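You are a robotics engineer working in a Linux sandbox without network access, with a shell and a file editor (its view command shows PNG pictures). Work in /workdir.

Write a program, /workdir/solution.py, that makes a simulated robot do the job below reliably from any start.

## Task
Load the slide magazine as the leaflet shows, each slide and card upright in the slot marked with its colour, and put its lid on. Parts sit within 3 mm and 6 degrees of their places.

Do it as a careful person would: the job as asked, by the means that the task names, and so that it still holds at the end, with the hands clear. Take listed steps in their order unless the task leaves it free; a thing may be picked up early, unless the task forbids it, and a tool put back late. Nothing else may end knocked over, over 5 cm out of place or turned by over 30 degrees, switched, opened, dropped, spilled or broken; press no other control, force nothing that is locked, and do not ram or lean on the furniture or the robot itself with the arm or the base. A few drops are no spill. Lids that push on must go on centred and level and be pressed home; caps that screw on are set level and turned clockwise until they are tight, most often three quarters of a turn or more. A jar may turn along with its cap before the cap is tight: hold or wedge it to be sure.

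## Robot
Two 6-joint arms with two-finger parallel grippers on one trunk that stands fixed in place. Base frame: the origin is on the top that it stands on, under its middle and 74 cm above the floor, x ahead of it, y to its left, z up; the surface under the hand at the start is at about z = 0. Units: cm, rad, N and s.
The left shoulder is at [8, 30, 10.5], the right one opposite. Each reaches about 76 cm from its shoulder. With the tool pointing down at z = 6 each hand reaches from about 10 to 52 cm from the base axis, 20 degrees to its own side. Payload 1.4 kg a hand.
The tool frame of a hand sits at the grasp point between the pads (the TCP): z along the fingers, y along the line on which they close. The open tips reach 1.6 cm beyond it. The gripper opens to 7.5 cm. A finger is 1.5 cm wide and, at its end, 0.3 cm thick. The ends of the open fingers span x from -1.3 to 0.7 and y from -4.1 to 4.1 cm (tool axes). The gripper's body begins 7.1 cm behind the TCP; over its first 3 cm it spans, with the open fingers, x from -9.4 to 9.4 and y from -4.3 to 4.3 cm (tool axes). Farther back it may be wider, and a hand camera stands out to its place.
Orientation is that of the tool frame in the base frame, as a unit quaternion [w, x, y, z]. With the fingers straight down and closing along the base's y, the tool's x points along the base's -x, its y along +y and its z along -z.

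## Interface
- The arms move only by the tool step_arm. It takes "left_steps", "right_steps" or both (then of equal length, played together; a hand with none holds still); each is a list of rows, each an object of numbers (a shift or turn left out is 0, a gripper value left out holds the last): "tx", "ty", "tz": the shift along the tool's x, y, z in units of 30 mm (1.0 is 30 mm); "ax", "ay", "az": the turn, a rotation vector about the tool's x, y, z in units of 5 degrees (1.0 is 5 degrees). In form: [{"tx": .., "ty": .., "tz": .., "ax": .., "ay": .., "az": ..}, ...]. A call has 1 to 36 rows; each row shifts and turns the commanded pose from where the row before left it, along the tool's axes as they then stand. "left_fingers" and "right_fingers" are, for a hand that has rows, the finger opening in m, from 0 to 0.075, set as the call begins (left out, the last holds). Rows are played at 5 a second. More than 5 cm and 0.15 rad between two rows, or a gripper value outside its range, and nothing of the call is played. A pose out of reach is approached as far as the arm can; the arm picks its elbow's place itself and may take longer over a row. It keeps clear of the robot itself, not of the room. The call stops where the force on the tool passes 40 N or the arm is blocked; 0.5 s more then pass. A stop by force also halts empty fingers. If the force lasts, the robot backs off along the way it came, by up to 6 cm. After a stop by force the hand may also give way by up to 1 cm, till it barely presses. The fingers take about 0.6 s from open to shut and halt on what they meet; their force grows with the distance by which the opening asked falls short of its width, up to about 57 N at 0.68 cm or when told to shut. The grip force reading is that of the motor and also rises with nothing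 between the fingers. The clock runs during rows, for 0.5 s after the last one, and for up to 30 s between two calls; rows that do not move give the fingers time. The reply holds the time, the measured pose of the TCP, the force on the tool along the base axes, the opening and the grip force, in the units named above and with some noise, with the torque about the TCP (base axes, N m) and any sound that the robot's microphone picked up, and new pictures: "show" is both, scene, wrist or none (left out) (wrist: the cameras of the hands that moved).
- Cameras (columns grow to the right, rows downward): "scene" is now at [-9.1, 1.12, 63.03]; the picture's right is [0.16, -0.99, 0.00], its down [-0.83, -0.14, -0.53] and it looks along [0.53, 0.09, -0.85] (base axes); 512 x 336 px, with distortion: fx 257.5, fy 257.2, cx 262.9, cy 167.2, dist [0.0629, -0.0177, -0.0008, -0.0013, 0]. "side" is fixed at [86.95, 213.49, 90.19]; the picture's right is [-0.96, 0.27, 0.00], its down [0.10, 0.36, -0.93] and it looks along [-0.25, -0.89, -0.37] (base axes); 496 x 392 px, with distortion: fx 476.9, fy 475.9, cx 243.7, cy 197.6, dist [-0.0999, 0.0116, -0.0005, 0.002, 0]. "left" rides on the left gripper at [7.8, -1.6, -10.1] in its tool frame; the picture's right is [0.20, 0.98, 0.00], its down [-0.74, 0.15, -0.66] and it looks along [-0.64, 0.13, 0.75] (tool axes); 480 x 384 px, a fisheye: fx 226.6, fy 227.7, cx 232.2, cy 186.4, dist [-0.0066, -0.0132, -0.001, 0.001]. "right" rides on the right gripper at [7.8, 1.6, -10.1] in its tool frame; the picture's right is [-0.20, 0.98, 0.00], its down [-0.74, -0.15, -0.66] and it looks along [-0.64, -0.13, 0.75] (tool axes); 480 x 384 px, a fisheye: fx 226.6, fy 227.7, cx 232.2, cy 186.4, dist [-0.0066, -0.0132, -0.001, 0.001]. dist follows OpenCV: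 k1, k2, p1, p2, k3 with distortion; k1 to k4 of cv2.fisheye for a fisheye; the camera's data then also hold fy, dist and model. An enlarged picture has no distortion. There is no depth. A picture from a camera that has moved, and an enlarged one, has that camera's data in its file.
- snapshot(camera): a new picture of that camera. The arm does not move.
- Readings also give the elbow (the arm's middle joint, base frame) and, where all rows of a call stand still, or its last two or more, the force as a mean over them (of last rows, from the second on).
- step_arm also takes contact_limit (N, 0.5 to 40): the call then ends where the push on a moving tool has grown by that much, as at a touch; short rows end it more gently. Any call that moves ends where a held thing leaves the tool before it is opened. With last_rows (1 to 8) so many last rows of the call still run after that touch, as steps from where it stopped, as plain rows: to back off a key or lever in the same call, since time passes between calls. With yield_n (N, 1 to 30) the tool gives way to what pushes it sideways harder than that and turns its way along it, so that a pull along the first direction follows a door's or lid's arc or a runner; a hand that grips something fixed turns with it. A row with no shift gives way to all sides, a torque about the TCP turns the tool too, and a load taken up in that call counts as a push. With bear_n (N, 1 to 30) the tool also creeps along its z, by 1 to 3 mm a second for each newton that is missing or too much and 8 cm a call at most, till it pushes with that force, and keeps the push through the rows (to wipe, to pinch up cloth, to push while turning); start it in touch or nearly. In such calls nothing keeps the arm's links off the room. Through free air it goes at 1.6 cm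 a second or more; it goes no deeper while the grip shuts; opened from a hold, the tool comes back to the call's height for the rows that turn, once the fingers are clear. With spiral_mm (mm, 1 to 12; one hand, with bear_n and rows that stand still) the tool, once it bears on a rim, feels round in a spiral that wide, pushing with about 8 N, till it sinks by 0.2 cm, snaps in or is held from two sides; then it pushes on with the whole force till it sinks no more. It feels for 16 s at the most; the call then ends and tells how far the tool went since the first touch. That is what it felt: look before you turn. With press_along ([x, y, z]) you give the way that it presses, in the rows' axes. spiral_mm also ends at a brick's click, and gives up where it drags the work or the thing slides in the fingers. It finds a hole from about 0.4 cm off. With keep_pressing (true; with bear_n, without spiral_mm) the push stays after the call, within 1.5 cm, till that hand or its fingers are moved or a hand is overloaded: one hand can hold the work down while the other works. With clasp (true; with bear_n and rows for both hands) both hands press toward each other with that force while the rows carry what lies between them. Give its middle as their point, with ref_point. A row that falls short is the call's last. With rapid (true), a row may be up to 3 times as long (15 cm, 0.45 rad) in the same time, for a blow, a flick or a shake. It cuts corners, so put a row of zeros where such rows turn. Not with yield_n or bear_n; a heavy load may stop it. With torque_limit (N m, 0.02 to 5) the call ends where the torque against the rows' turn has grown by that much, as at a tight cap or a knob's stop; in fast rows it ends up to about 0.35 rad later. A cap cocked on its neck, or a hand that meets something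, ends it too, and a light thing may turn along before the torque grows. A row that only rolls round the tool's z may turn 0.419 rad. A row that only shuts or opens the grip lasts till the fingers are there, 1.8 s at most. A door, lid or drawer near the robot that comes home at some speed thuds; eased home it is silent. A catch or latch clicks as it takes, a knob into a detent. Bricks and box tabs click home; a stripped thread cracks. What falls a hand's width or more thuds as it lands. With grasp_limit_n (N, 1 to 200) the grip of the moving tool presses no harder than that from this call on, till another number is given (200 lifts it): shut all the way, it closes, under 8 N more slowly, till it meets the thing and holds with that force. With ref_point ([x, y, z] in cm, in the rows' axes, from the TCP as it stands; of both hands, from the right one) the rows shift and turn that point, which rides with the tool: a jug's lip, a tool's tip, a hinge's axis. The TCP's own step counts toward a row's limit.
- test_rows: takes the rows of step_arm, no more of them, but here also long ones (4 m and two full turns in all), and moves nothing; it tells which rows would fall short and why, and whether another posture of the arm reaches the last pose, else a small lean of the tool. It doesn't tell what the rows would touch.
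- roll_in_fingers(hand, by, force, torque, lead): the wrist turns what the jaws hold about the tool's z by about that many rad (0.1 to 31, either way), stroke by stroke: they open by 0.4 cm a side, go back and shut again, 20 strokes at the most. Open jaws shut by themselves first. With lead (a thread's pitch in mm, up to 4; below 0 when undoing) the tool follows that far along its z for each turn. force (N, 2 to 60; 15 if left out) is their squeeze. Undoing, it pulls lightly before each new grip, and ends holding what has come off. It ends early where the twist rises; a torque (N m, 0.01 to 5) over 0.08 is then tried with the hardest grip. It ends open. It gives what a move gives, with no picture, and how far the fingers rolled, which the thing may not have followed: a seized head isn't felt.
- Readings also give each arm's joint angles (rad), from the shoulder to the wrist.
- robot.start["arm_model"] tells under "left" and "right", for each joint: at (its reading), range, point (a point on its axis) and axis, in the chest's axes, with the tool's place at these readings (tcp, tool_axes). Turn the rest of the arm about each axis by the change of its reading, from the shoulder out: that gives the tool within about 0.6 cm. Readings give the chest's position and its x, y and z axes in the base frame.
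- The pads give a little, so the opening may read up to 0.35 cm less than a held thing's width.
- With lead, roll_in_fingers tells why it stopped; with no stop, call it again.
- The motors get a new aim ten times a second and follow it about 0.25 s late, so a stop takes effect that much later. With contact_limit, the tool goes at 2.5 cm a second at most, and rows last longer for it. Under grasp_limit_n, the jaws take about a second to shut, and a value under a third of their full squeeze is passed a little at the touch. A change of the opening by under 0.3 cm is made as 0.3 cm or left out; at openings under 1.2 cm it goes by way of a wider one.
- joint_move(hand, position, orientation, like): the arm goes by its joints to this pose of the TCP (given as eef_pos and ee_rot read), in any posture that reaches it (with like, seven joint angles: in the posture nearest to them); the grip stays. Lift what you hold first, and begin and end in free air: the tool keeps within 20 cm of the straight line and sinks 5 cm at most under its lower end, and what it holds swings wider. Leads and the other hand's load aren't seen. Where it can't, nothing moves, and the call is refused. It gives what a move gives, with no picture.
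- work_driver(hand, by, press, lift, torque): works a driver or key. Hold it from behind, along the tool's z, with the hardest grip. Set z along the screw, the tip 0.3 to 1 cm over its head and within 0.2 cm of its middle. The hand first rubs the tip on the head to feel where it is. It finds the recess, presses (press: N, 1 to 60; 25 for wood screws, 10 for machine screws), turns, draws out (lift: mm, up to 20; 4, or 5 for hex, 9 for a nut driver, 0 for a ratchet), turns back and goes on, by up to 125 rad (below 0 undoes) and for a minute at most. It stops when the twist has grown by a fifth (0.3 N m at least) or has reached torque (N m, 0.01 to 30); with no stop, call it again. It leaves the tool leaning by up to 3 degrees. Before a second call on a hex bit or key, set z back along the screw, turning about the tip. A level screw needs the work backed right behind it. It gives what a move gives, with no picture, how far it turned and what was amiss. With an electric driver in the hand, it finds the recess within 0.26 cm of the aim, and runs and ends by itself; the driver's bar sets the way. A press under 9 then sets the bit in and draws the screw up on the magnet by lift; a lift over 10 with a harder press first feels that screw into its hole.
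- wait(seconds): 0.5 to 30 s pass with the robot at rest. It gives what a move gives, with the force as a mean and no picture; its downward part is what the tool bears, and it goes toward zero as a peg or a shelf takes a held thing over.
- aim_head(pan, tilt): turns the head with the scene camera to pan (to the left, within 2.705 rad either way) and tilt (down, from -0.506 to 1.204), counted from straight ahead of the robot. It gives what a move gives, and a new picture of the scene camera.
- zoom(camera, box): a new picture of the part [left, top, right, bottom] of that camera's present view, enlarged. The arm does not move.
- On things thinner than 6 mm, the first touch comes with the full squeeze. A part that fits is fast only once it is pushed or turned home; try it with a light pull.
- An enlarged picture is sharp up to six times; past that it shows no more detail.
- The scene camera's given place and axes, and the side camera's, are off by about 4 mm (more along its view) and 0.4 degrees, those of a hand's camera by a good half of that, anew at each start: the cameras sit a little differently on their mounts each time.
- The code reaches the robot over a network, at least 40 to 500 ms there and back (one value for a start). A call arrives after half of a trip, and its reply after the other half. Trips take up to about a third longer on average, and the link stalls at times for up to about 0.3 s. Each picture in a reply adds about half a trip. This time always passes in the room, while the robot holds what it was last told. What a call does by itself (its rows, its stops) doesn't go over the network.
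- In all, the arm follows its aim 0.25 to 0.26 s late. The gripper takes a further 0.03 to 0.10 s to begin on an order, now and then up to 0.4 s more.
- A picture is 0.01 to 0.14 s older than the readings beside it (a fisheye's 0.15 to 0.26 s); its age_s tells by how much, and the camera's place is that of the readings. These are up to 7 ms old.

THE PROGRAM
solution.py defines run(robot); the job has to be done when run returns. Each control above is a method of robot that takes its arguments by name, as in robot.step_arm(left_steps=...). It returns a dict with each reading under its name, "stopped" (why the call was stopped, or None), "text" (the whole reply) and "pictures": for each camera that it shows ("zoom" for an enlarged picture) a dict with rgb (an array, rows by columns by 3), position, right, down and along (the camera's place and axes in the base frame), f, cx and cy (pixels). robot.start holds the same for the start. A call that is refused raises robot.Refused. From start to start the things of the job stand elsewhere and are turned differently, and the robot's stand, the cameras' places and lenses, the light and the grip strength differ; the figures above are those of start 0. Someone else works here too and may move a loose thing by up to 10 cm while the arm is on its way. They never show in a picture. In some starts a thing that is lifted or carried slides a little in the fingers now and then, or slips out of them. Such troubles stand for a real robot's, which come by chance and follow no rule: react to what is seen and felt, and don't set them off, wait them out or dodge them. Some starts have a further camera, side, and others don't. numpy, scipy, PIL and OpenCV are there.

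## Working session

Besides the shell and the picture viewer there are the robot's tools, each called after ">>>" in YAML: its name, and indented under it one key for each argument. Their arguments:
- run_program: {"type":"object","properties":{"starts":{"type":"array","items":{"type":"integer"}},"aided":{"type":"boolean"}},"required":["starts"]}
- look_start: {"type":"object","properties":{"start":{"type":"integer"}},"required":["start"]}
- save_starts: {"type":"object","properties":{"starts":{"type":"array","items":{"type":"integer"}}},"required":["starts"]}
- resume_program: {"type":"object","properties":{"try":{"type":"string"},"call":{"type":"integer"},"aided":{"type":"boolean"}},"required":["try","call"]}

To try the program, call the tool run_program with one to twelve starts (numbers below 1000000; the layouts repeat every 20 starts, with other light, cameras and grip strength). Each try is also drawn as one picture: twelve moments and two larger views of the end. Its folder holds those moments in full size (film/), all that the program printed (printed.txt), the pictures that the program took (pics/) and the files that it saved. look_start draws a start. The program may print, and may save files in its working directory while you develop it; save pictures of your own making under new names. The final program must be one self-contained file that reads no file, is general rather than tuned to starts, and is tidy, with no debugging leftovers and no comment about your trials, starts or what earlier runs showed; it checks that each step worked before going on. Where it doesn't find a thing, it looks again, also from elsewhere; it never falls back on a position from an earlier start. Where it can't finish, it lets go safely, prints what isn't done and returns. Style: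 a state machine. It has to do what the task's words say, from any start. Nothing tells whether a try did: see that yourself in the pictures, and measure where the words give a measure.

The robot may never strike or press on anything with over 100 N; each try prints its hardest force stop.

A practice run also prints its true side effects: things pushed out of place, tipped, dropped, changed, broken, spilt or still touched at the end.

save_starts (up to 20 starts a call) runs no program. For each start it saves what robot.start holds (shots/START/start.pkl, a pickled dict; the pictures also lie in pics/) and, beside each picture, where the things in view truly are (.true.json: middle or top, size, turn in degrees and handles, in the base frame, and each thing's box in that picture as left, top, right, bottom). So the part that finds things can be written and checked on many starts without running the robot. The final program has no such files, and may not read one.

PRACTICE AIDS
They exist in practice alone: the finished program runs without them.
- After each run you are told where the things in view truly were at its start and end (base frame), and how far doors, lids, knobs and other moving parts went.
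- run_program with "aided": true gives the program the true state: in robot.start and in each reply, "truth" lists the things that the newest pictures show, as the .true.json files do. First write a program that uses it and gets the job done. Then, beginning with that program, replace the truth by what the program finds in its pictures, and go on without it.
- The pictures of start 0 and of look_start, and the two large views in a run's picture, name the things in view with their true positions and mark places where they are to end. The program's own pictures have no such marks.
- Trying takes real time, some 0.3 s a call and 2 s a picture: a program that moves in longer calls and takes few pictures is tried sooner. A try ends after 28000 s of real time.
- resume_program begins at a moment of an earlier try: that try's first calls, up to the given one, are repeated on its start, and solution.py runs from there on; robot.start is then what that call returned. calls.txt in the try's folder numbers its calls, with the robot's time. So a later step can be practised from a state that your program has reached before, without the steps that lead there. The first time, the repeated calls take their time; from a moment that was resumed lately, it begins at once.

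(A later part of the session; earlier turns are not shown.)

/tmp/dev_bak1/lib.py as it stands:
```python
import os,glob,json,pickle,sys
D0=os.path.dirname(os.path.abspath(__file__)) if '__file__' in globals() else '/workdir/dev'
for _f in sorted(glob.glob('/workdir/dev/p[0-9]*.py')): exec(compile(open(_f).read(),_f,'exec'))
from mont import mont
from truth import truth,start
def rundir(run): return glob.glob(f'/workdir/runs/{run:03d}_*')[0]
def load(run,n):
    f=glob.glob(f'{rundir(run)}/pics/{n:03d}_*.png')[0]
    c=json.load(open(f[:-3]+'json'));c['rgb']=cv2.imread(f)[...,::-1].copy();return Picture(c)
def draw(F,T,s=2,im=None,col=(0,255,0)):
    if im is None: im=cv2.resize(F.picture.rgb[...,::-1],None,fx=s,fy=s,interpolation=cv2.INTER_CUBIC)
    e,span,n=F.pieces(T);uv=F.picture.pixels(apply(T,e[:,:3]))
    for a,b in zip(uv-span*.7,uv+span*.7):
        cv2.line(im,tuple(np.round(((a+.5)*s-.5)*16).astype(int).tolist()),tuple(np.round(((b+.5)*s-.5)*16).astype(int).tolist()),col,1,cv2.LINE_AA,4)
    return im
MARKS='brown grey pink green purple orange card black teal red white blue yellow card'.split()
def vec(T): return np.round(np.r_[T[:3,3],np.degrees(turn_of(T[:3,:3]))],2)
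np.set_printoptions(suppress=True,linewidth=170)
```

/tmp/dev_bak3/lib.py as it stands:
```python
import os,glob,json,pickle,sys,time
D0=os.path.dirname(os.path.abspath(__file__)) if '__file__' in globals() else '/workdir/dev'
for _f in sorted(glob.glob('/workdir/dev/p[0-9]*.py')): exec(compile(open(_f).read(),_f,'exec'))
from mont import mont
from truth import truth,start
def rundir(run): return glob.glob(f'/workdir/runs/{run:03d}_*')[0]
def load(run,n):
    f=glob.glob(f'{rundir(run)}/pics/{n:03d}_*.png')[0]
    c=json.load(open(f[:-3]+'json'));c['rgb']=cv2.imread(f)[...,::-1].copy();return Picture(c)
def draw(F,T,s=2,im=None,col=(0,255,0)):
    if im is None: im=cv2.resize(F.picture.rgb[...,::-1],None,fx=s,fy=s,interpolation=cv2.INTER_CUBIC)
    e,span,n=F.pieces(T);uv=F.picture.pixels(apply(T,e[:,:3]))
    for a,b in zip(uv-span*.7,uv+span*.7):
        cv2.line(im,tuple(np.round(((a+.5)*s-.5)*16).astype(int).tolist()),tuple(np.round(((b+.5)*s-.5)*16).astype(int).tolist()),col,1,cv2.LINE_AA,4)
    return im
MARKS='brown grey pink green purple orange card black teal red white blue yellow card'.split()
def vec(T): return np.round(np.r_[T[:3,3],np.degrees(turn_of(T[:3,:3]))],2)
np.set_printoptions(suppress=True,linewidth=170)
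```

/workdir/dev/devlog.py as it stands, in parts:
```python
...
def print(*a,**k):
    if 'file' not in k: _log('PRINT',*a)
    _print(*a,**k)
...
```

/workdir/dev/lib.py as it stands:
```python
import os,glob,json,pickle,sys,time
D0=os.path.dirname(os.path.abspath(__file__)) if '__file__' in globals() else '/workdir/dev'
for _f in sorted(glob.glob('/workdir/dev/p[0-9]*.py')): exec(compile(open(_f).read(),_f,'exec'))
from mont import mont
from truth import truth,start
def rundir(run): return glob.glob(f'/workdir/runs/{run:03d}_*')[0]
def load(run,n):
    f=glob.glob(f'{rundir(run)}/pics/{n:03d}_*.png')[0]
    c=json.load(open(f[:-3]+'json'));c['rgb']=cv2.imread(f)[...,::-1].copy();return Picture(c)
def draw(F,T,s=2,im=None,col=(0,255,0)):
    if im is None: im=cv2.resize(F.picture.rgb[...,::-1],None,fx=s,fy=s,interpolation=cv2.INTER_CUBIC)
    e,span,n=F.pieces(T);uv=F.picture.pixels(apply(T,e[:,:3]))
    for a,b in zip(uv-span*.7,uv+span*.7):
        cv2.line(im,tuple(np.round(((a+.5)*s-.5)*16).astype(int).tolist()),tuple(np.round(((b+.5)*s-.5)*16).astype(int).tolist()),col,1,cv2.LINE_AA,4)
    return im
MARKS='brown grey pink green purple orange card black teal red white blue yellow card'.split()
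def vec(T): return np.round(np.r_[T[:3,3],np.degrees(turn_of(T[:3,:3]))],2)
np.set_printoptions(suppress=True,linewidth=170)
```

View /workdir/v/a.png

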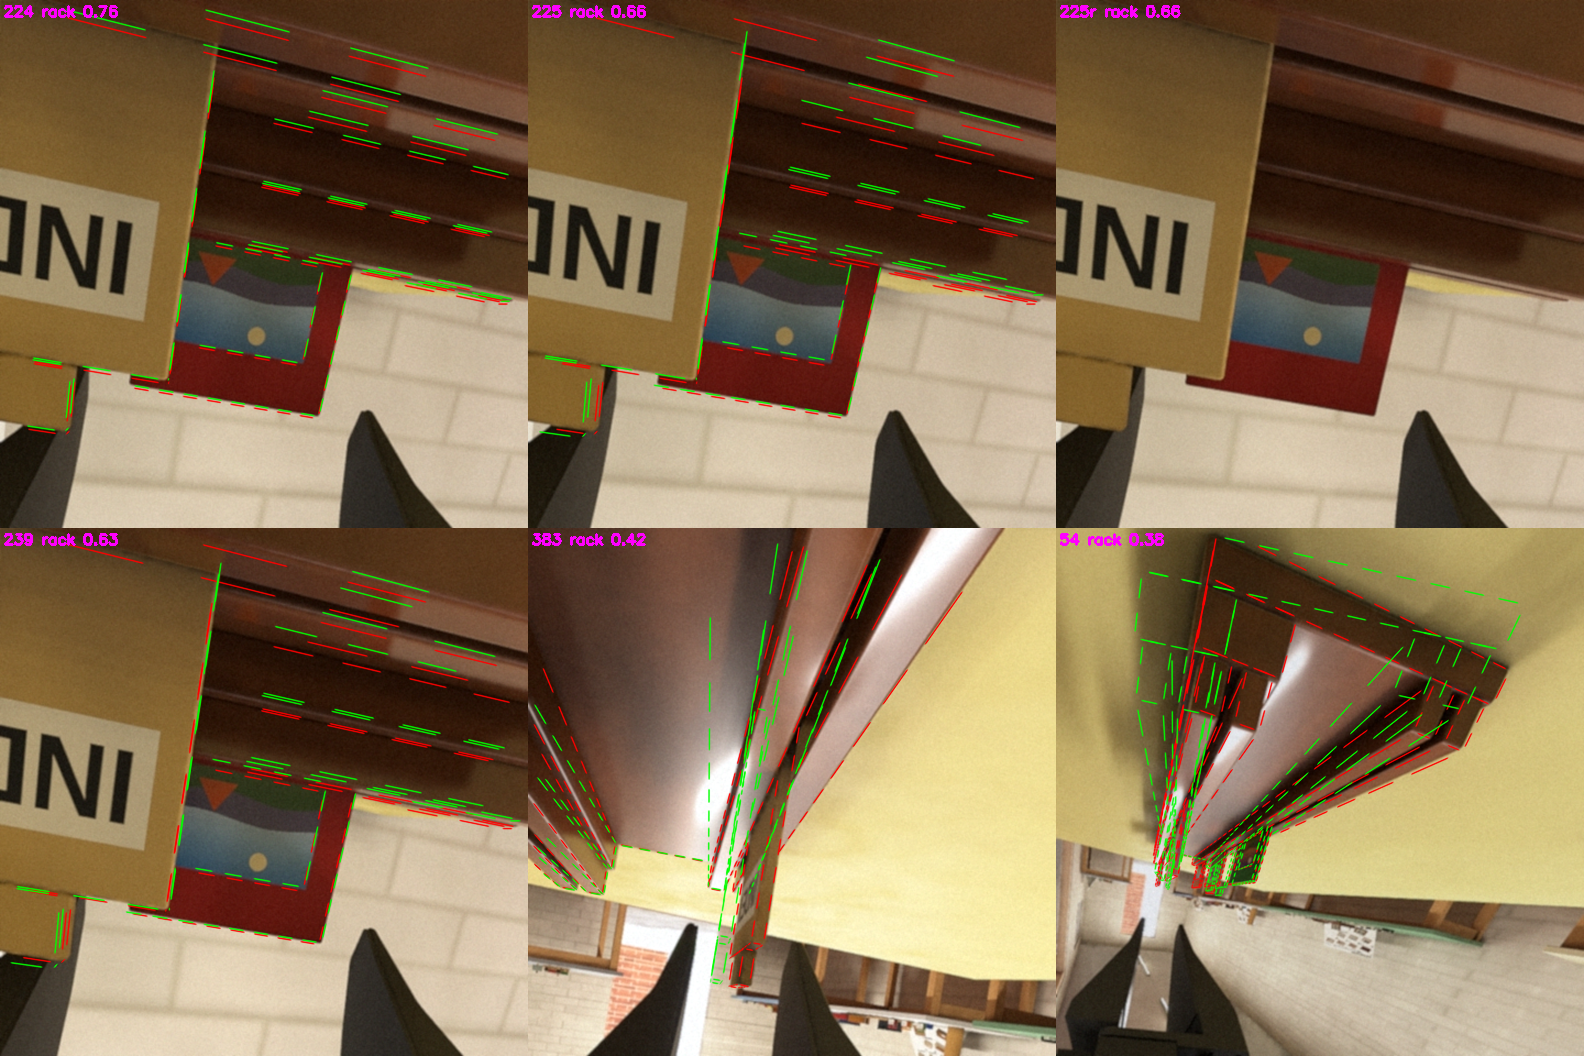

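```bash
cd /workdir/dev; cat > wides.py <<'E'
"""wides.py runs: wide fits that differ from the narrow ones"""
import sys,glob,re,numpy as np
for r in sys.argv[1:]:
  for d in sorted(glob.glob(f'/workdir/runs/{int(r):03d}_start*')):
    prev=None;state=''
    for l in open(d+'/log.txt'):
        m=re.match(r'\[(\d+) (\d+)s\] (.*)',l)
        if not m: continue
        t=m[3];w=t.split()[0]
        if w.isupper() and w not in('PRINT',): state=w
        f=re.match(r'\s+#(\d+) (W| ) (\w+)\s+s=(\S+) c=(\S+) n=(\S+) d=\[(.*?)\].*x2=(\S+)',t)
        if not f: continue
        s,c,n,dv,x2=float(f[4]),float(f[5]),float(f[6]),np.array([float(x) for x in f[7].split()]),float(f[8])
        if f[2]=='W':
            e=dv-prev[3]
            if (abs(e[:3]).max()>.25 or abs(e[3:]).max()>3) and s+c>prev[0]+prev[1]+(-.05 if prev[4]>30 else .07) and s>.35:
                print(f"{int(r)}:{d.split('start')[1]:4s} #{f[1]:4s}{state[:4]} {f[3][:6]:6s} s {prev[0]:.2f}>{s:.2f} c {prev[1]:.2f}>{c:.2f} n {prev[2]:.0f}>{n:.0f} x2={prev[4]:.0f} {np.round(dv,1).tolist()}")
        prev=(s,c,n,dv,x2)
E
python3 wides.py 22 23
```

```text
22:0    #411 SEAR lid    s 0.05>0.44 c -0.33>0.66 n 133>116 x2=0 [-0.6, -6.5, 0.0, 0.0, -0.1, -0.8]
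22:0    #413 APPR lid    s 0.38>0.74 c 0.29>0.93 n 102>101 x2=6 [0.2, -1.9, 0.2, -0.2, -0.4, 0.7]
22:13   #336 CARR card   s 0.42>0.90 c 0.86>0.89 n 22>22 x2=0 [-0.0, 0.0, -0.6, -0.0, 1.0, 0.1]
22:3    #6   APPR rack   s 0.52>0.69 c 0.77>0.82 n 227>224 x2=1 [-0.8, 1.2, -0.1, -0.2, -0.2, -0.3]
22:5    #230 APPR rack   s 0.43>0.62 c 0.43>0.48 n 121>130 x2=6 [-0.8, -0.4, 0.0, 0.1, -0.0, -0.4]
23:106  #403 GRAS lid    s 0.24>0.59 c 0.98>0.95 n 100>97 x2=3 [-0.9, -0.4, 0.2, -0.1, 0.0, -1.6]
23:310  #158 CARR card   s 0.44>0.74 c 0.76>0.84 n 21>26 x2=0 [-0.1, -0.0, -0.8, -0.1, -3.1, 0.0]
23:310  #225 GRAS rack   s 0.76>0.66 c 0.40>0.69 n 42>39 x2=1 [0.1, -0.9, -0.1, -0.1, -0.2, -1.4]
23:310  #230 SEAR rack   s 0.79>0.82 c 0.88>0.89 n 227>227 x2=47 [-0.1, 0.7, -0.1, -0.0, -0.3, 2.0]
23:310  #239 GRAS rack   s 0.77>0.63 c 0.41>0.63 n 42>39 x2=1 [0.0, -0.9, -0.1, -0.1, -0.2, -1.4]
23:310  #252 INSE red    s 0.63>0.83 c 0.79>0.78 n 21>22 x2=0 [-0.0, -0.2, 0.0, -5.2, 0.1, 0.0]
23:310  #383 GRAS rack   s 0.66>0.42 c 0.06>0.58 n 73>71 x2=0 [-0.1, 0.8, -0.0, -0.0, -0.0, 3.2]
23:310  #410 CARR lid    s 0.78>0.68 c 0.25>0.96 n 98>97 x2=4 [0.2, -0.0, -0.3, 0.0, 0.6, 0.0]
23:512  #368 ALIG lid    s 0.30>0.62 c 0.20>0.77 n 73>76 x2=2 [0.0, 0.0, -0.4, -0.0, 0.1, -0.0]
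23:715  #111 GRAS purple s 0.57>0.77 c 0.72>0.69 n 23>23 x2=5 [-0.4, 0.0, 0.3, 0.0, 1.0, -0.1]
23:715  #167 GRAS card   s 0.38>0.69 c 0.79>0.88 n 22>24 x2=0 [-0.7, 0.0, 0.5, 0.1, 1.6, -0.2]
23:715  #310 APPR rack   s 0.35>0.40 c 0.85>0.91 n 112>112 x2=2 [0.7, 0.3, 0.0, 0.0, -0.1, -1.9]
23:918  #364 GRAS card   s 0.54>0.69 c 0.89>0.89 n 21>21 x2=3 [-0.5, 0.0, 0.3, -0.0, -0.9, -0.1]
```

```bash
cd /workdir/dev; grep -E "#(40[7-9]|41[0-9]|42[0-9]) " /workdir/runs/023_start310/log.txt | cut -c1-150;  grep -E "#(29[5-9]|30[0-1]|309|31[0-9]|32[0-6]) |PRINT" /workdir/runs/023_start715/log.txt | cut -c1-150; python3 fv.py 23:310 3 1.1 409 410 410r; cp /workdir/v/a.png /tmp/a1.png; python3 fv.py 23:715 3 1.1 299 299r 310; python3 -c "
import cv2,numpy as np
a,b=cv2.imread('/tmp/a1.png'),cv2.imread('/workdir/v/a.png');w=max(a.shape[1],b.shape[1]);cv2.imwrite('/workdir/v/a.png',np.vstack([cv2.copyMakeBorder(i,0,0,0,w-i.shape[1],0) for i in (a,b)]))"
```

```text
[450 850s]   #407   lid      s=0.75 c=0.98 n=98 d=[ 0.01 -0.07  0.1  -0.49  0.18  0.22] sd=[0.14 0.05 0.09] x2=4
[450 850s]   #408 W lid      s=0.74 c=0.98 n=98 d=[ 0.01 -0.07  0.11 -0.49  0.17  0.22] sd=[0.7  0.05 0.36] x2=3
[452 856s]   #409   lid      s=0.78 c=0.25 n=98 d=[ 0.02 -0.01 -0.02  0.01 -0.55 -0.  ] sd=[0.04 0.03 0.04] x2=4
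[452 856s]   #410 W lid      s=0.68 c=0.96 n=97 d=[ 0.22 -0.01 -0.33  0.01  0.64  0.03] sd=[0.69 0.03 0.35] x2=2
[453 856s]   #411   magazine s=0.86 c=0.93 n=116 d=[-0.05 -0.08  0.04 -0.05  0.07 -0.05] sd=[0.13 0.14 0.05] x2=1
[453 856s]   #412 W magazine s=0.86 c=0.93 n=116 d=[-0.05 -0.08  0.04 -0.02  0.07 -0.06] sd=[1.21 1.21 0.05] x2=1
[455 860s]   #413   lid      s=0.62 c=0.91 n=97 d=[ 0.01 -0.    0.01  0.06 -0.02 -0.06] sd=[0.04 0.03 0.04] x2=0
[455 860s]   #414 W lid      s=0.62 c=0.90 n=97 d=[ 0.01 -0.    0.02  0.06 -0.1  -0.05] sd=[0.69 0.03 0.35] x2=0
[456 860s]   #415   magazine s=0.88 c=0.94 n=92 d=[0.02 0.05 0.01 0.02 0.06 0.  ] sd=[0.11 0.11 0.05] x2=0
[456 860s]   #416 W magazine s=0.88 c=0.94 n=92 d=[0.02 0.05 0.01 0.02 0.05 0.01] sd=[1.2  1.21 0.05] x2=0
[461 869s]   #417   lid      s=0.61 c=0.91 n=97 d=[-0.   -0.    0.    0.04  0.02  0.1 ] sd=[0.03 0.03 0.03] x2=0
[461 869s]   #418 W lid      s=0.61 c=0.92 n=98 d=[-0.24 -0.01  0.03 -0.02 -0.71 -0.04] sd=[0.68 0.03 0.35] x2=1
[462 869s]   #419   magazine s=0.89 c=0.95 n=85 d=[ 0.02 -0.02 -0.01 -0.05  0.06 -0.04] sd=[0.1  0.11 0.04] x2=0
[462 869s]   #420 W magazine s=0.89 c=0.95 n=85 d=[ 0.02 -0.02 -0.01 -0.05  0.07 -0.04] sd=[1.2  1.2  0.05] x2=0
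[472 883s]   #421   magazine s=0.91 c=0.97 n=84 d=[ 0.06  0.06 -0.01  0.03  0.03  0.01] sd=[0.15 0.17 0.07] x2=0
[472 883s]   #422 W magazine s=0.91 c=0.97 n=84 d=[ 0.06  0.06 -0.01  0.02  0.06  0.02] sd=[1.21 1.21 0.07] x2=0
[473 883s]   #423   lid      s=0.42 c=0.75 n=99 d=[ 0.01  0.01 -0.02  0.09 -3.32 -0.06] sd=[0.06 0.06 0.3 ] x2=3
[473 883s]   #424 W lid      s=0.48 c=0.81 n=99 d=[ 0.23 -0.   -0.09 -0.32 -4.33  0.08] sd=[0.16 0.21 0.67] x2=3
[475 887s]   #425   magazine s=0.89 c=0.91 n=95 d=[-0.06 -0.11 -0.   -0.1   0.06 -0.21] sd=[0.12 0.12 0.06] x2=1
[475 887s]   #426 W magazine s=0.89 c=0.91 n=95 d=[-0.06 -0.11 -0.   -0.09  0.05 -0.22] sd=[1.21 1.21 0.06] x2=0
[476 887s]   #427   lid      s=0.70 c=0.91 n=101 d=[ 0.02 -0.04 -0.05  0.16  0.12  0.23] sd=[0.05 0.05 0.3 ] x2=1
[476 887s]   #428 W lid      s=0.71 c=0.91 n=101 d=[ 0.04 -0.05 -0.06  0.01 -0.01  0.09] sd=[0.16 0.21 0.67] x2=0
[340 602s]   #295 W white    s=0.90 c=0.69 n=19 d=[ 0.01 -0.02  0.01 -0.26  0.24 -0.04] sd=[0.17 0.21 0.6 ] x2=0
[342 611s]   #296   rack     s=0.53 c=0.85 n=133 d=[ 0.21  0.4   0.16  0.29 -0.5  -0.07] sd=[0.14 0.14 0.06] x2=14
[342 611s]   #297 W rack     s=0.51 c=0.93 n=132 d=[ 0.28  0.45  0.09  0.18 -0.44 -0.34] sd=[1.21 1.21 0.06] x2=4
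[342 611s]   #298   blue     s=0.78 c=0.56 n=29 d=[ 0.05  0.02  0.01 -0.36  0.02 -0.08] sd=[0.26 0.07 0.05] x2=0
[344 615s]   #299   rack     s=0.34 c=0.75 n=91 d=[ 0.09  0.06  0.04  0.05 -0.17  0.12] sd=[0.12 0.1  0.05] x2=2
[344 615s]   #300 W rack     s=0.34 c=0.76 n=90 d=[ 0.26  0.08  0.02  0.02 -0.12  0.11] sd=[1.21 1.2  0.05] x2=0
[344 615s] PRINT Trouble: the blue slide isn't where it was
[347 625s]   #301   magazine s=0.85 c=0.95 n=134 d=[-0.35  1.   -0.37 -0.04  0.31 -1.01] sd=[0.8  0.8  0.73] x2=4
[352 636s]   #309   rack     s=0.35 c=0.85 n=112 d=[ 0.11  0.16  0.03  0.05 -0.09 -0.01] sd=[0.15 0.15 0.06] x2=2
[352 636s]   #310 W rack     s=0.40 c=0.91 n=112 d=[ 0.71  0.34  0.01  0.01 -0.06 -1.94] sd=[1.21 1.21 0.06] x2=1
[352 636s]   #311   blue     s=0.64 c=0.59 n=27 d=[-0.05 -0.02 -0.    0.13  0.02 -0.04] sd=[0.11 0.05 0.06] x2=0
[354 640s]   #312   rack     s=0.26 c=0.80 n=88 d=[ 0.01 -0.04  0.   -0.01  0.01 -0.07] sd=[0.12 0.1  0.06] x2=0
[354 640s]   #313 W rack     s=0.29 c=0.78 n=87 d=[-0.46 -0.19  0.   -0.04 -0.01  0.85] sd=[1.21 1.2  0.06] x2=0
[354 640s] PRINT Trouble: the blue slide isn't where it was
[357 650s]   #314   magazine s=0.83 c=0.96 n=144 d=[-0.    0.   -0.   -0.06  0.03 -0.11] sd=[0.05 0.04 0.05] x2=0
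[357 650s]   #315 W magazine s=0.83 c=0.96 n=144 d=[-0.01  0.01  0.   -0.03  0.04 -0.18] sd=[1.2  1.2  0.05] x2=0
[358 650s]   #316   rack     s=0.66 c=0.88 n=250 d=[-0.66 -0.34  0.   -0.05 -0.18  1.91] sd=[0.16 0.15 0.06] x2=31
[358 650s]   #317 W rack     s=0.66 c=0.88 n=250 d=[-0.66 -0.34 -0.   -0.04 -0.11  1.99] sd=[1.21 1.21 0.06] x2=1
[359 650s]   #318   rack     s=0.82 c=0.91 n=206 d=[ 0.02 -0.01  0.01  0.01 -0.03 -0.08] sd=[0.07 0.05 0.06] x2=0
[359 650s]   #319 W rack     s=0.82 c=0.91 n=206 d=[ 0.03 -0.02  0.02  0.01 -0.04 -0.09] sd=[1.2  1.2  0.06] x2=0
[360 650s]   #320   lid      s=0.72 c=0.98 n=133 d=[-0.   -0.   -0.01  0.06  0.11  0.01] sd=[0.04 0.05 0.05] x2=0
[360 650s]   #321 W lid      s=0.72 c=0.98 n=133 d=[-0.    0.   -0.01  0.06  0.12  0.01] sd=[1.2  1.2  0.06] x2=0
[362 661s]   #322   rack     s=0.61 c=0.88 n=127 d=[ 0.08  0.07  0.13  0.25 -0.03  0.06] sd=[0.15 0.16 0.07] x2=4
[362 661s]   #323 W rack     s=0.60 c=0.88 n=127 d=[ 0.07  0.07  0.13  0.24 -0.04  0.07] sd=[1.21 1.21 0.07] x2=3
[362 661s]   #324   blue     s=0.85 c=0.64 n=26 d=[ 0.01 -0.01  0.01  0.04 -0.05 -0.05] sd=[0.09 0.05 0.05] x2=0
[364 665s]   #325   rack     s=0.47 c=0.82 n=103 d=[ 0.05 -0.    0.1   0.08 -0.23 -0.09] sd=[0.11 0.11 0.05] x2=4
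[364 665s]   #326 W rack     s=0.48 c=0.82 n=101 d=[-0.14 -0.04  0.07  0.05 -0.25  0.19] sd=[1.21 1.2  0.05] x2=2
[461 833s] PRINT The magazine is loaded and its lid is on.
```

View /workdir/v/a.png

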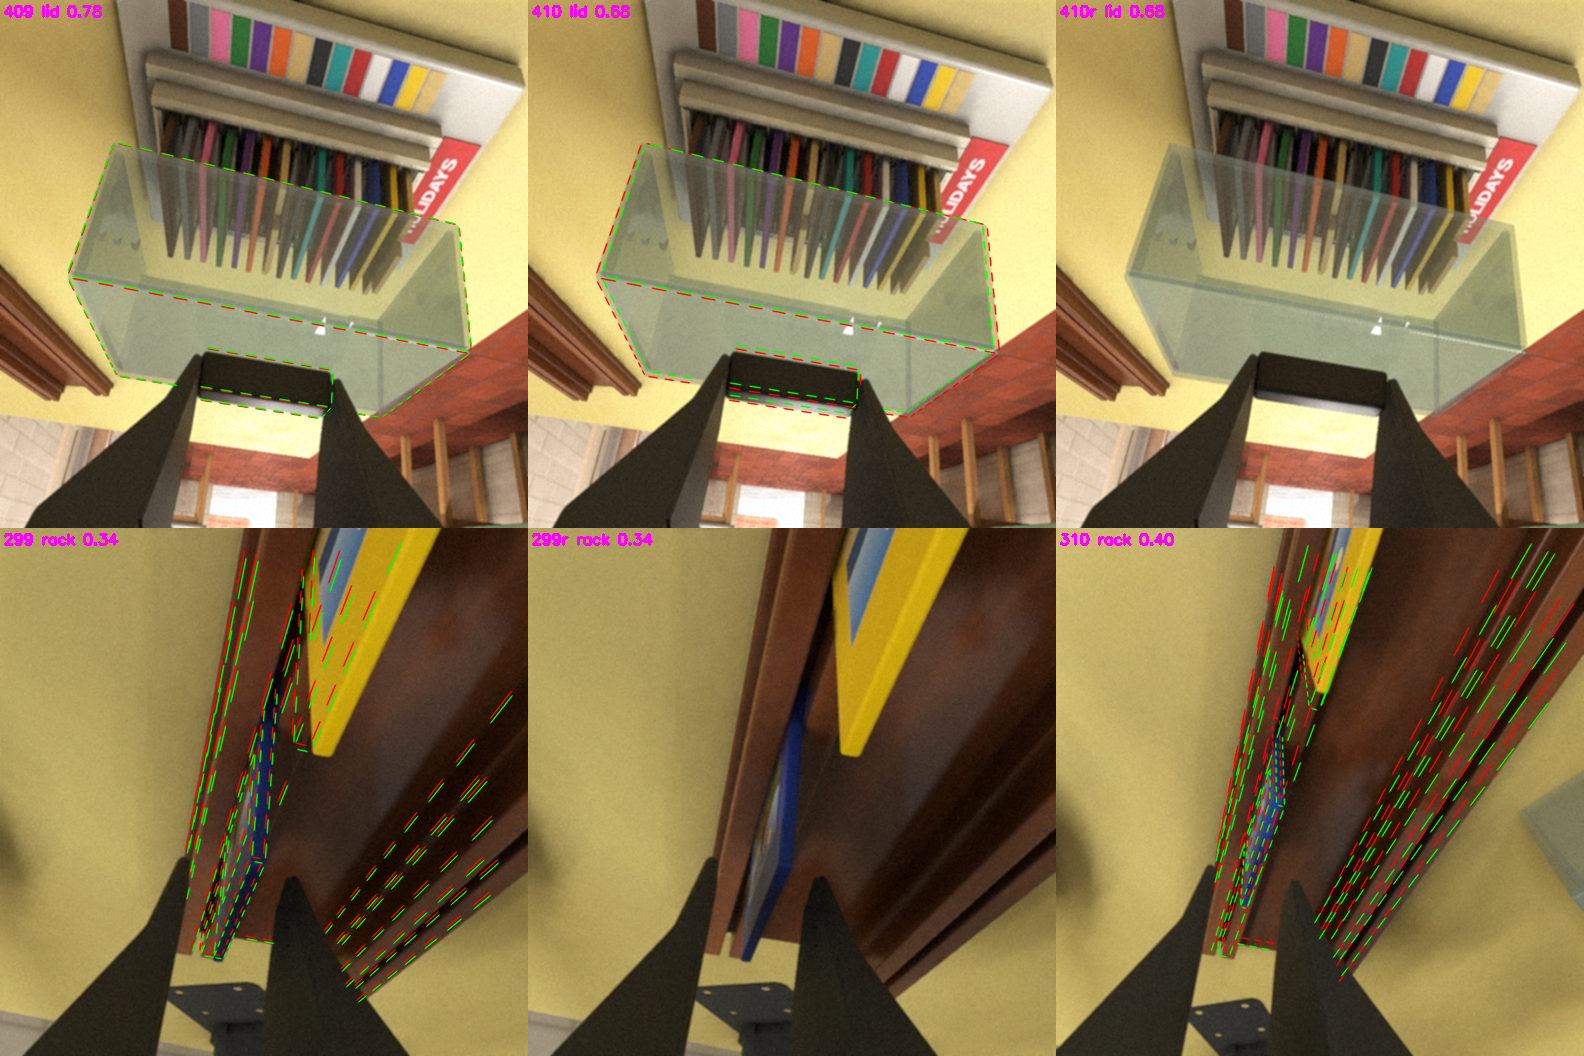

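```bash
cd /workdir/dev; awk -F'[][ ]' '$2>=273 && $2<=335' /workdir/runs/023_start310/log.txt | grep -v -E " W |route" | cut -c1-175 | head -75
```

```text
[273 522s]     creep [-0.13  0.03  0.01]
[273 522s]   #241   red      s=0.95 c=0.74 n=21 d=[-0.    0.13  0.11  0.38 -0.09 -0.05] sd=[0.03 0.1  0.1 ] x2=3
[273 522s] CARRY left red op=4.91 off=[-30.42  27.37   5.77  -1.01  -0.33   9.17]
[275 527s]   #243   red      s=0.95 c=0.74 n=21 d=[-0.    0.02  0.01  0.02 -0.03 -0.03] sd=[0.03 0.04 0.04] x2=0
[276 527s]   #245   magazine s=0.64 c=0.90 n=140 d=[ 0.09 -0.17 -0.12 -0.47  0.12 -0.62] sd=[0.14 0.12 0.06] x2=8
[276 527s] ALIGN left red op=4.91 off=[ 0.03 -0.62  6.69 -0.33  0.26  0.54]
[278 532s]   #247   red      s=0.82 c=0.75 n=21 d=[ 0.    0.    0.   -0.03 -0.06 -0.02] sd=[0.03 0.04 0.03] x2=0
[279 532s]   #249   magazine s=0.56 c=0.85 n=83 d=[-0.08 -0.04 -0.02 -0.03 -0.13  0.34] sd=[0.12 0.1  0.05] x2=2
[280 535s]     nudge [-0.16  0.15  0.07  0.34  0.02 -0.12] -> [ 0.01  0.08 -0.26 -0.21 -0.16 -0.87] [  1  32  -1  -3 -11 -25] lag [ 13 -13  14 -29  13  32] [  3   7   5  -2 -1
[281 536s]     nudge [ 0.01  0.08 -0.26 -0.21 -0.16 -0.87] -> [ 0.03  0.02  0.04 -0.02 -0.45 -0.64] [  2 -19   0   0  -1  14] lag [  3   7   5  -2 -19  -4] [  1 -10   4  -2  -
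[281 536s] INSERT left red op=4.91 off=[-0.12 -0.01  2.41  0.43  1.59 -0.64]
[282 538s]     dip 0.63 [-0.19  0.01  2.41  0.43  1.59 -0.64] -> [-0.07  0.02  1.83  0.53 -0.28 -0.53] [-2 37  1 -6 -3  0] lag [  1 -10   4  -2  -8  22] [ 3 12  3  4 -4  7] [-
[283 541s]     nudge [ 0.06  0.04  0.5  -0.56 -0.22 -0.53] -> [ 0.42 -0.25  0.48 -1.77 -1.38 -1.24] [ -1  28   1  -2 -30 -28] lag [ 3 12  3  4 -4  7] [ 4 20  2  6 26 -3] [-0.3
[284 544s]     nudge [ 0.42 -0.25  0.5  -1.77 -1.38 -1.24] -> [ 0.39 -0.35  0.61 -1.09 -1.17 -1.52] [ 13 -17   0  -5  13  18] lag [ 4 20  2  6 26 -3] [ 3 -3  2 12 42 10] [1.0,
[285 547s]     nudge [ 0.39 -0.35  0.5  -1.09 -1.17 -1.52] -> [ 0.37 -0.32  0.47 -1.5  -0.69 -1.01] [-1  0  0 -7  2 19] lag [ 3 -3  2 12 42 10] [ 4 -3  2 15 46  5] [0.5, 1.3, 
[286 549s]     nudge [ 0.37 -0.32  0.5  -1.5  -0.69 -1.01] -> [ 0.35 -0.27  0.48 -1.45 -0.51 -0.87] [ 0  0 -1 -1  3  5] lag [ 4 -3  2 15 46  5] [ 4 -3  2  9 43 17] [0.8, 0.0, 
[287 549s]     creep [-0.14  0.02 -0.02]
[287 549s]   #251   red      s=0.63 c=0.79 n=21 d=[-0.    0.    0.01 -0.04  0.02  0.01] sd=[0.03 0.03 0.03] x2=0
[288 549s]   #253   magazine s=0.54 c=0.86 n=72 d=[-0.03 -0.05 -0.03 -0.01 -0.13  0.38] sd=[0.11 0.1  0.05] x2=1
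[289 553s] ALIGN left red op=4.91 off=[ 0.27  0.12  3.8  -4.14 -1.16 -1.19]
[291 557s]   #255   red      s=0.87 c=0.73 n=21 d=[-0.01 -0.01 -0.   -0.21  0.02  0.02] sd=[0.03 0.05 0.04] x2=0
[292 557s]   #257   magazine s=0.54 c=0.77 n=70 d=[ 0.05 -0.07 -0.    0.   -0.08  0.03] sd=[0.11 0.11 0.05] x2=1
[293 560s]     nudge [-0.06  0.19 -0.17  0.53  0.41  0.1 ] -> [ 0.   -0.01 -0.04 -0.45  0.71  0.48] [  4  -4   2 -11  -7  31] lag [ 12 -15  10 -16 -22  25] [  0  -2   3   6 -2
[293 560s] INSERT left red op=4.91 off=[-0.13  0.02  2.31 -0.26  0.51  0.48]
[294 562s]     dip 0.53 [-0.15  0.01  2.31 -0.26  0.51  0.48] -> [-0.    0.05  1.92  0.01 -1.04  0.57] [-2 29  1 -3 -5  0] lag [  0  -2   3   6 -26   4] [ 1 15  2  9 -4  4] [-
[295 565s]     nudge [ 0.04 -0.03  0.5  -0.8   0.67  0.57] -> [ 0.06  0.01 -0.06 -0.17  0.09 -0.62] [ -2  34   2  10   0 -65] lag [ 1 15  2  9 -4  4] [ 3 12  0 18 18 -5] [0.6,
[296 567s]     nudge [ 0.06  0.01  0.36 -0.17  0.09 -0.62] -> [ 0.05  0.02  0.1  -0.29  0.12 -0.92] [ -1  18   0   1   0 -19] lag [ 3 12  0 18 18 -5] [ 4 19  0  6 20 -4] [0.8,
[297 567s]   #259   red      s=0.91 c=0.67 n=16 d=[-0.01  0.01  0.    0.04  0.02  0.02] sd=[0.03 0.04 0.03] x2=0
[298 567s]   #261   magazine s=0.42 c=0.69 n=53 d=[-0.02 -0.06 -0.07  0.02 -0.11 -0.02] sd=[0.11 0.1  0.05] x2=2
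[298 567s] PRINT Trouble: the magazine isn't where it was
[298 567s] RECOVER left red op=4.91 off=[-0.03 -0.08  1.03  0.1  -0.26 -0.94]
[300 576s] SEARCH left red op=4.91 off=[-2.31  6.93 38.22  6.83  2.9  40.67]
[301 576s]   #263   magazine s=0.85 c=0.94 n=152 d=[ 0.05  0.14  0.   -0.02  0.04 -0.1 ] sd=[0.13 0.11 0.07] x2=2
[302 576s]   #265   rack     s=0.81 c=0.86 n=205 d=[ 0.04 -0.01 -0.01 -0.03 -0.04  0.3 ] sd=[0.09 0.09 0.06] x2=2
[303 576s]   #267   rack     s=0.76 c=0.87 n=237 d=[ 0.    0.   -0.01 -0.08 -0.04 -0.08] sd=[0.05 0.04 0.06] x2=0
[304 576s]   #269   lid      s=0.80 c=0.98 n=134 d=[-0.01 -0.01  0.02 -0.03 -0.08 -0.02] sd=[0.04 0.06 0.07] x2=0
[304 576s] CHOOSE left red op=4.91 off=[-2.34  6.81 38.22  6.83  2.9  40.76]
[304 576s] CARRY left red op=4.91 off=[-2.34  6.81 38.22  6.83  2.9  40.76]
[306 587s]   #271   red      s=0.94 c=0.74 n=21 d=[-0.01  0.01 -0.    0.1   0.08  0.  ] sd=[0.03 0.04 0.03] x2=0
[307 587s]   #273   magazine s=0.62 c=0.83 n=130 d=[ 0.1  -0.09 -0.06 -0.29 -0.13 -0.31] sd=[0.14 0.11 0.06] x2=3
[307 587s] ALIGN left red op=4.91 off=[ 0.45 -0.65  6.38 -0.05 -1.79  0.09]
[309 592s]   #275   red      s=0.86 c=0.74 n=21 d=[-0.    0.   -0.    0.02  0.    0.01] sd=[0.03 0.03 0.03] x2=0
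[310 592s]   #277   magazine s=0.53 c=0.83 n=71 d=[-0.   -0.   -0.01 -0.01 -0.13  0.1 ] sd=[0.12 0.1  0.05] x2=0
[311 595s]     nudge [-0.08  0.3   0.04 -0.16 -0.15  0.36] -> [ 0.09  0.14  0.04  0.68 -0.85 -0.56] [ 14  -6   4 -10   0  -7] lag [ 19 -23  17 -34 -18  43] [ 7  2  1  4 -9 -6]
[312 596s]     nudge [ 0.09  0.14  0.04  0.68 -0.85 -0.56] -> [-0.09 -0.03  0.01 -0.31  0.01 -0.11] [-1  1  0  4  0 19] lag [ 7  2  1  4 -9 -6] [ 5  1  1  0 -9 15] [-0.1, 0.7,
[312 596s] INSERT left red op=4.91 off=[-0.03 -0.06  2.36  0.19  1.07 -0.11]
[313 598s]     dip 0.58 [-0.08 -0.05  2.36  0.19  1.07 -0.11] -> [ 0.   -0.01  2.05  0.34 -0.13 -0.08] [ 0 23  0 -5 -2  2] lag [ 5  1  1  0 -9 15] [ 3 19  1  5 -7  5] [-9 17] 
[314 600s]     dip 0.44 [ 0.   -0.01  2.05  0.34 -0.13 -0.08] -> [-0.02 -0.02  1.68  0.48 -0.89 -0.05] [-3 24  1 -6 -2 -6] lag [ 3 19  1  5 -7  5] [ 6 13  0 11 -4 11] [-9 16] 
[315 602s]     nudge [-0.    0.02  0.5  -0.99  0.22 -0.05] -> [ 0.06 -0.04 -0.01 -0.89  0.04 -1.02] [  4  32   1  -1   1 -38] lag [ 6 13  0 11 -4 11] [11  7 -2  7 21 -4] [-0.5
[316 602s]   #279   red      s=0.91 c=0.69 n=16 d=[-0.01  0.01 -0.    0.05  0.04  0.01] sd=[0.03 0.03 0.03] x2=0
[317 602s]   #281   magazine s=0.43 c=0.70 n=53 d=[-0.02 -0.06 -0.04  0.04 -0.12  0.02] sd=[0.11 0.11 0.05] x2=1
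[317 602s] PRINT Trouble: the magazine isn't where it was
[317 602s] RECOVER left red op=4.91 off=[-0.02 -0.07  1.11  0.5  -0.72 -1.  ]
[319 611s] SEARCH left red op=4.91 off=[-2.62  6.96 38.3   6.93  2.64 41.04]
[320 611s]   #283   magazine s=0.85 c=0.94 n=153 d=[-0.01  0.04  0.    0.01  0.03  0.11] sd=[0.11 0.11 0.05] x2=0
[321 611s]   #285   rack     s=0.81 c=0.86 n=205 d=[ 0.02 -0.01  0.   -0.01 -0.02  0.15] sd=[0.06 0.05 0.05] x2=0
[322 611s]   #287   rack     s=0.76 c=0.87 n=237 d=[ 0.   -0.   -0.01 -0.08 -0.04 -0.06] sd=[0.04 0.03 0.05] x2=0
[323 611s]   #289   lid      s=0.80 c=0.98 n=134 d=[-0.   -0.01  0.01 -0.03 -0.06 -0.01] sd=[0.04 0.04 0.06] x2=0
[323 611s] CHOOSE left red op=4.91 off=[-2.6   6.93 38.3   6.93  2.63 40.95]
[323 611s] CARRY left red op=4.91 off=[-2.6   6.93 38.3   6.93  2.63 40.95]
[325 621s]   #291   red      s=0.91 c=0.73 n=21 d=[-0.01  0.01 -0.    0.01  0.08  0.  ] sd=[0.03 0.03 0.03] x2=0
[326 621s]   #293   magazine s=0.60 c=0.88 n=123 d=[ 0.13 -0.13 -0.1  -0.33 -0.24 -0.25] sd=[0.13 0.11 0.06] x2=5
[326 621s] ALIGN left red op=4.91 off=[ 0.06 -0.6   6.49 -0.04 -0.12 -0.2 ]
[328 626s]   #295   red      s=0.84 c=0.72 n=21 d=[-0.    0.01 -0.    0.04  0.03  0.  ] sd=[0.03 0.03 0.03] x2=0
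[329 626s]   #297   magazine s=0.53 c=0.83 n=70 d=[-0.04  0.02  0.   -0.02 -0.09  0.03] sd=[0.12 0.1  0.05] x2=0
[330 629s]     nudge [-0.06  0.27 -0.05 -0.1  -0.08  0.2 ] -> [ 0.02 -0.04 -0.1   0.18 -0.28 -0.72] [16 -2  3 -8  0  1] lag [ 15 -26  19 -31 -19  41] [ 11  -2   2   1 -10   6]
[330 629s] INSERT left red op=4.91 off=[-0.07  0.04  2.24  0.09  1.63 -0.71]
[331 631s]     dip 0.46 [-0.14  0.05  2.24  0.09  1.63 -0.71] -> [-0.   -0.    1.83  0.04  0.22 -0.58] [-2 25  1 -2  1  1] lag [ 11  -2   2   1 -10   6] [  6  10   2   3 -11  
[332 633s]     nudge [ 0.    0.01  0.5   0.13 -0.17 -0.58] -> [-0.01 -0.01  0.1  -0.2   0.05 -0.95] [  0  25   1  -2   0 -19] lag [  6  10   2   3 -11   5] [  4  19   0   5  -
[333 636s]     nudge [-0.01 -0.01  0.43 -0.2   0.05 -0.95] -> [ 0.06 -0.03  0.14 -0.58  0.09 -1.24] [  1  23   0  -4  -4 -14] lag [  4  19   0   5  -9 -14] [  3  17   1   9  -
[334 636s]   #299   red      s=0.90 c=0.69 n=16 d=[-0.01  0.01 -0.    0.05  0.02  0.01] sd=[0.03 0.03 0.03] x2=0
[335 636s]   #301   magazine s=0.45 c=0.64 n=53 d=[-0.07 -0.1  -0.02  0.05  0.01 -0.1 ] sd=[0.11 0.1  0.05] x2=2
[335 636s] RELEASE left red op=4.91 off=[ 0.08  0.05  1.1   0.33 -0.53 -1.15]
```

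```bash
cd /workdir/dev; python3 fv.py 23:310 3 1.1 245 257 261 245r 257r 261r; cat stats.py; python3 stats.py 22:0 22:1 22:3 22:5 22:9 22:13 23:25 23:106 23:207 23:310 23:411 23:512 23:614 23:715 23:816 23:918 2>&1 | cut -c1-200 | tail -30
```

```text
from fv import *
import re
def cases(runs):
    for r in runs:
        d=rdir(r);st={};s=''
        for l in open(d+'/log.txt'):
            m=re.search(r'\] ([A-Z_]+) ',l)
            if m and m[1] not in('PRINT','SOUND','STOPPED'): s=m[1]
            m=re.search(r'#(\d+) (.) (\w+)',l)
            if m and m[2]==' ' and not(r=='21:9' and int(m[1])>36 and m[3]=='grey'): yield r,int(m[1]),s,m[3]
def one(c):
    r,k,st,name=c;z=fit(rdir(r),k);F=z['F'];kind=name if name in('rack','magazine','lid') else 'slide';out=[]
    if name=='magazine': F.T=F.T@shift(0,0,-.12)
    if st=='INSPECT' and name!='magazine':
        F.T=F.T@shift(0,0,-.12);W=z['S']+ASKEW;m=F.find(W);out.append(((kind,st),m.score,m.colour,r,k))
        if kind=='slide':
            # the same slide a slot nearer to or farther from the label
            for s in(-1,1):
                G=Fitter(F.picture,F.shape,F.T@shift(0,.8*s,0),[b for b in F.hiding if b.distance((F.T@shift(0,.8*s,0))[:3,3])>.1]);m=G.find(W);out.append(((kind,'NEG'),m.score,m.colour,r,k))
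    else:
        m=F.refine(F.T,z['S']) if name=='magazine' else F.find(z['S']);out.append(((kind,'held' if z['held'] else st if kind!='magazine' else ''),m.score,m.colour,r,k))
        if name=='rack' and k%3==0:
            for T in(shift(5,0,0),shift(2,4,0)):
                G=Fitter(F.picture,F.shape,F.T@T,F.hiding);m=G.find(z['S']);out.append(((kind,'NEG'),m.score,m.colour,r,k))
    return out
if __name__=='__main__':
    from multiprocessing import Pool
    cs=[c for c in cases(sys.argv[1:]) if c[3]!='magazine' or c[1]%3==0]
    with Pool(2) as p: R=[x for o in p.map(one,cs,8) for x in o]
    pickle.dump(R,open('/tmp/stat.pkl','wb'))
    for key in sorted({r[0] for r in R}):
        v=np.array([r[1:3] for r in R if r[0]==key]);q=[100,95,80,50] if key[1]=='NEG' else [0,5,20,50];w=sorted((r for r in R if r[0]==key),key=lambda r:(r[1]+r[2])*(-1 if key[1]=='NEG' else 1))[:3]
        print(key,len(v),'s',np.percentile(v[:,0],q).round(2),'c',np.percentile(v[:,1],q).round(2),'sum',np.percentile(v.sum(1),q).round(2),[x[3:] for x in w])
('lid', 'APPROACH') 43 s [0.29 0.54 0.74 0.76] c [0.17 0.44 0.57 0.84] sum [0.46 1.13 1.33 1.59] [('22:0', 402), ('22:0', 412), ('22:0', 414)]
('lid', 'GRASP') 38 s [0.24 0.62 0.72 0.79] c [-0.   -0.    0.    0.61] sum [0.65 0.79 0.8  1.28] [('22:0', 416), ('22:5', 387), ('22:5', 519)]
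('lid', 'INSPECT') 16 s [0.44 0.57 0.69 0.73] c [0.77 0.77 0.8  0.84] sum [1.29 1.41 1.47 1.57] [('23:310', 423), ('23:614', 401), ('23:106', 432)]
('lid', 'SEARCH') 30 s [0.04 0.66 0.7  0.7 ] c [-0.33  0.97  0.97  0.97] sum [-0.28  1.64  1.67  1.68] [('22:0', 410), ('23:207', 87), ('22:5', 371)]
('lid', 'held') 64 s [0.3  0.52 0.65 0.72] c [-0.16 -0.    0.12  0.78] sum [0.5  0.74 0.84 1.46] [('23:512', 367), ('23:614', 387), ('23:25', 355)]
('magazine', '') 376 s [0.18 0.58 0.8  0.83] c [-0.31  0.79  0.85  0.92] sum [-0.13  1.48  1.65  1.74] [('23:715', 402), ('23:207', 81), ('23:310', 297)]
('rack', 'APPROACH') 235 s [0.35 0.54 0.62 0.68] c [0.08 0.4  0.68 0.81] sum [0.62 1.07 1.31 1.48] [('23:310', 53), ('22:5', 229), ('22:1', 221)]
('rack', 'GRASP') 227 s [0.26 0.51 0.57 0.65] c [-0.18  0.2   0.49  0.72] sum [0.54 0.88 1.14 1.35] [('22:1', 224), ('23:106', 275), ('23:918', 56)]
('rack', 'NEG') 190 s [0.54 0.52 0.39 0.18] c [0.72 0.56 0.45 0.1 ] sum [1.04 0.97 0.85 0.35] [('22:13', 183), ('22:0', 396), ('22:0', 384)]
('rack', 'SEARCH') 60 s [0.66 0.67 0.71 0.72] c [0.54 0.56 0.56 0.68] sum [1.28 1.28 1.28 1.39] [('22:5', 511), ('22:5', 391), ('22:5', 559)]
('slide', 'APPROACH') 235 s [0.58 0.67 0.72 0.78] c [0.47 0.52 0.57 0.64] sum [1.17 1.26 1.33 1.42] [('23:106', 114), ('23:715', 106), ('23:512', 111)]
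('slide', 'GRASP') 225 s [0.39 0.64 0.71 0.77] c [0.38 0.45 0.51 0.58] sum [0.97 1.15 1.25 1.34] [('22:5', 162), ('23:310', 384), ('22:13', 236)]
('slide', 'INSPECT') 224 s [0.6  0.68 0.74 0.81] c [0.52 0.59 0.66 0.73] sum [1.23 1.33 1.41 1.53] [('22:0', 99), ('23:614', 107), ('23:614', 139)]
('slide', 'NEG') 448 s [0.93 0.84 0.79 0.72] c [0.9  0.82 0.77 0.7 ] sum [1.76 1.62 1.52 1.41] [('22:13', 78), ('22:13', 277), ('22:13', 325)]
('slide', 'held') 999 s [0.38 0.65 0.73 0.81] c [0.43 0.51 0.56 0.65] sum [1.08 1.22 1.33 1.46] [('23:715', 260), ('23:207', 77), ('23:207', 177)]
```

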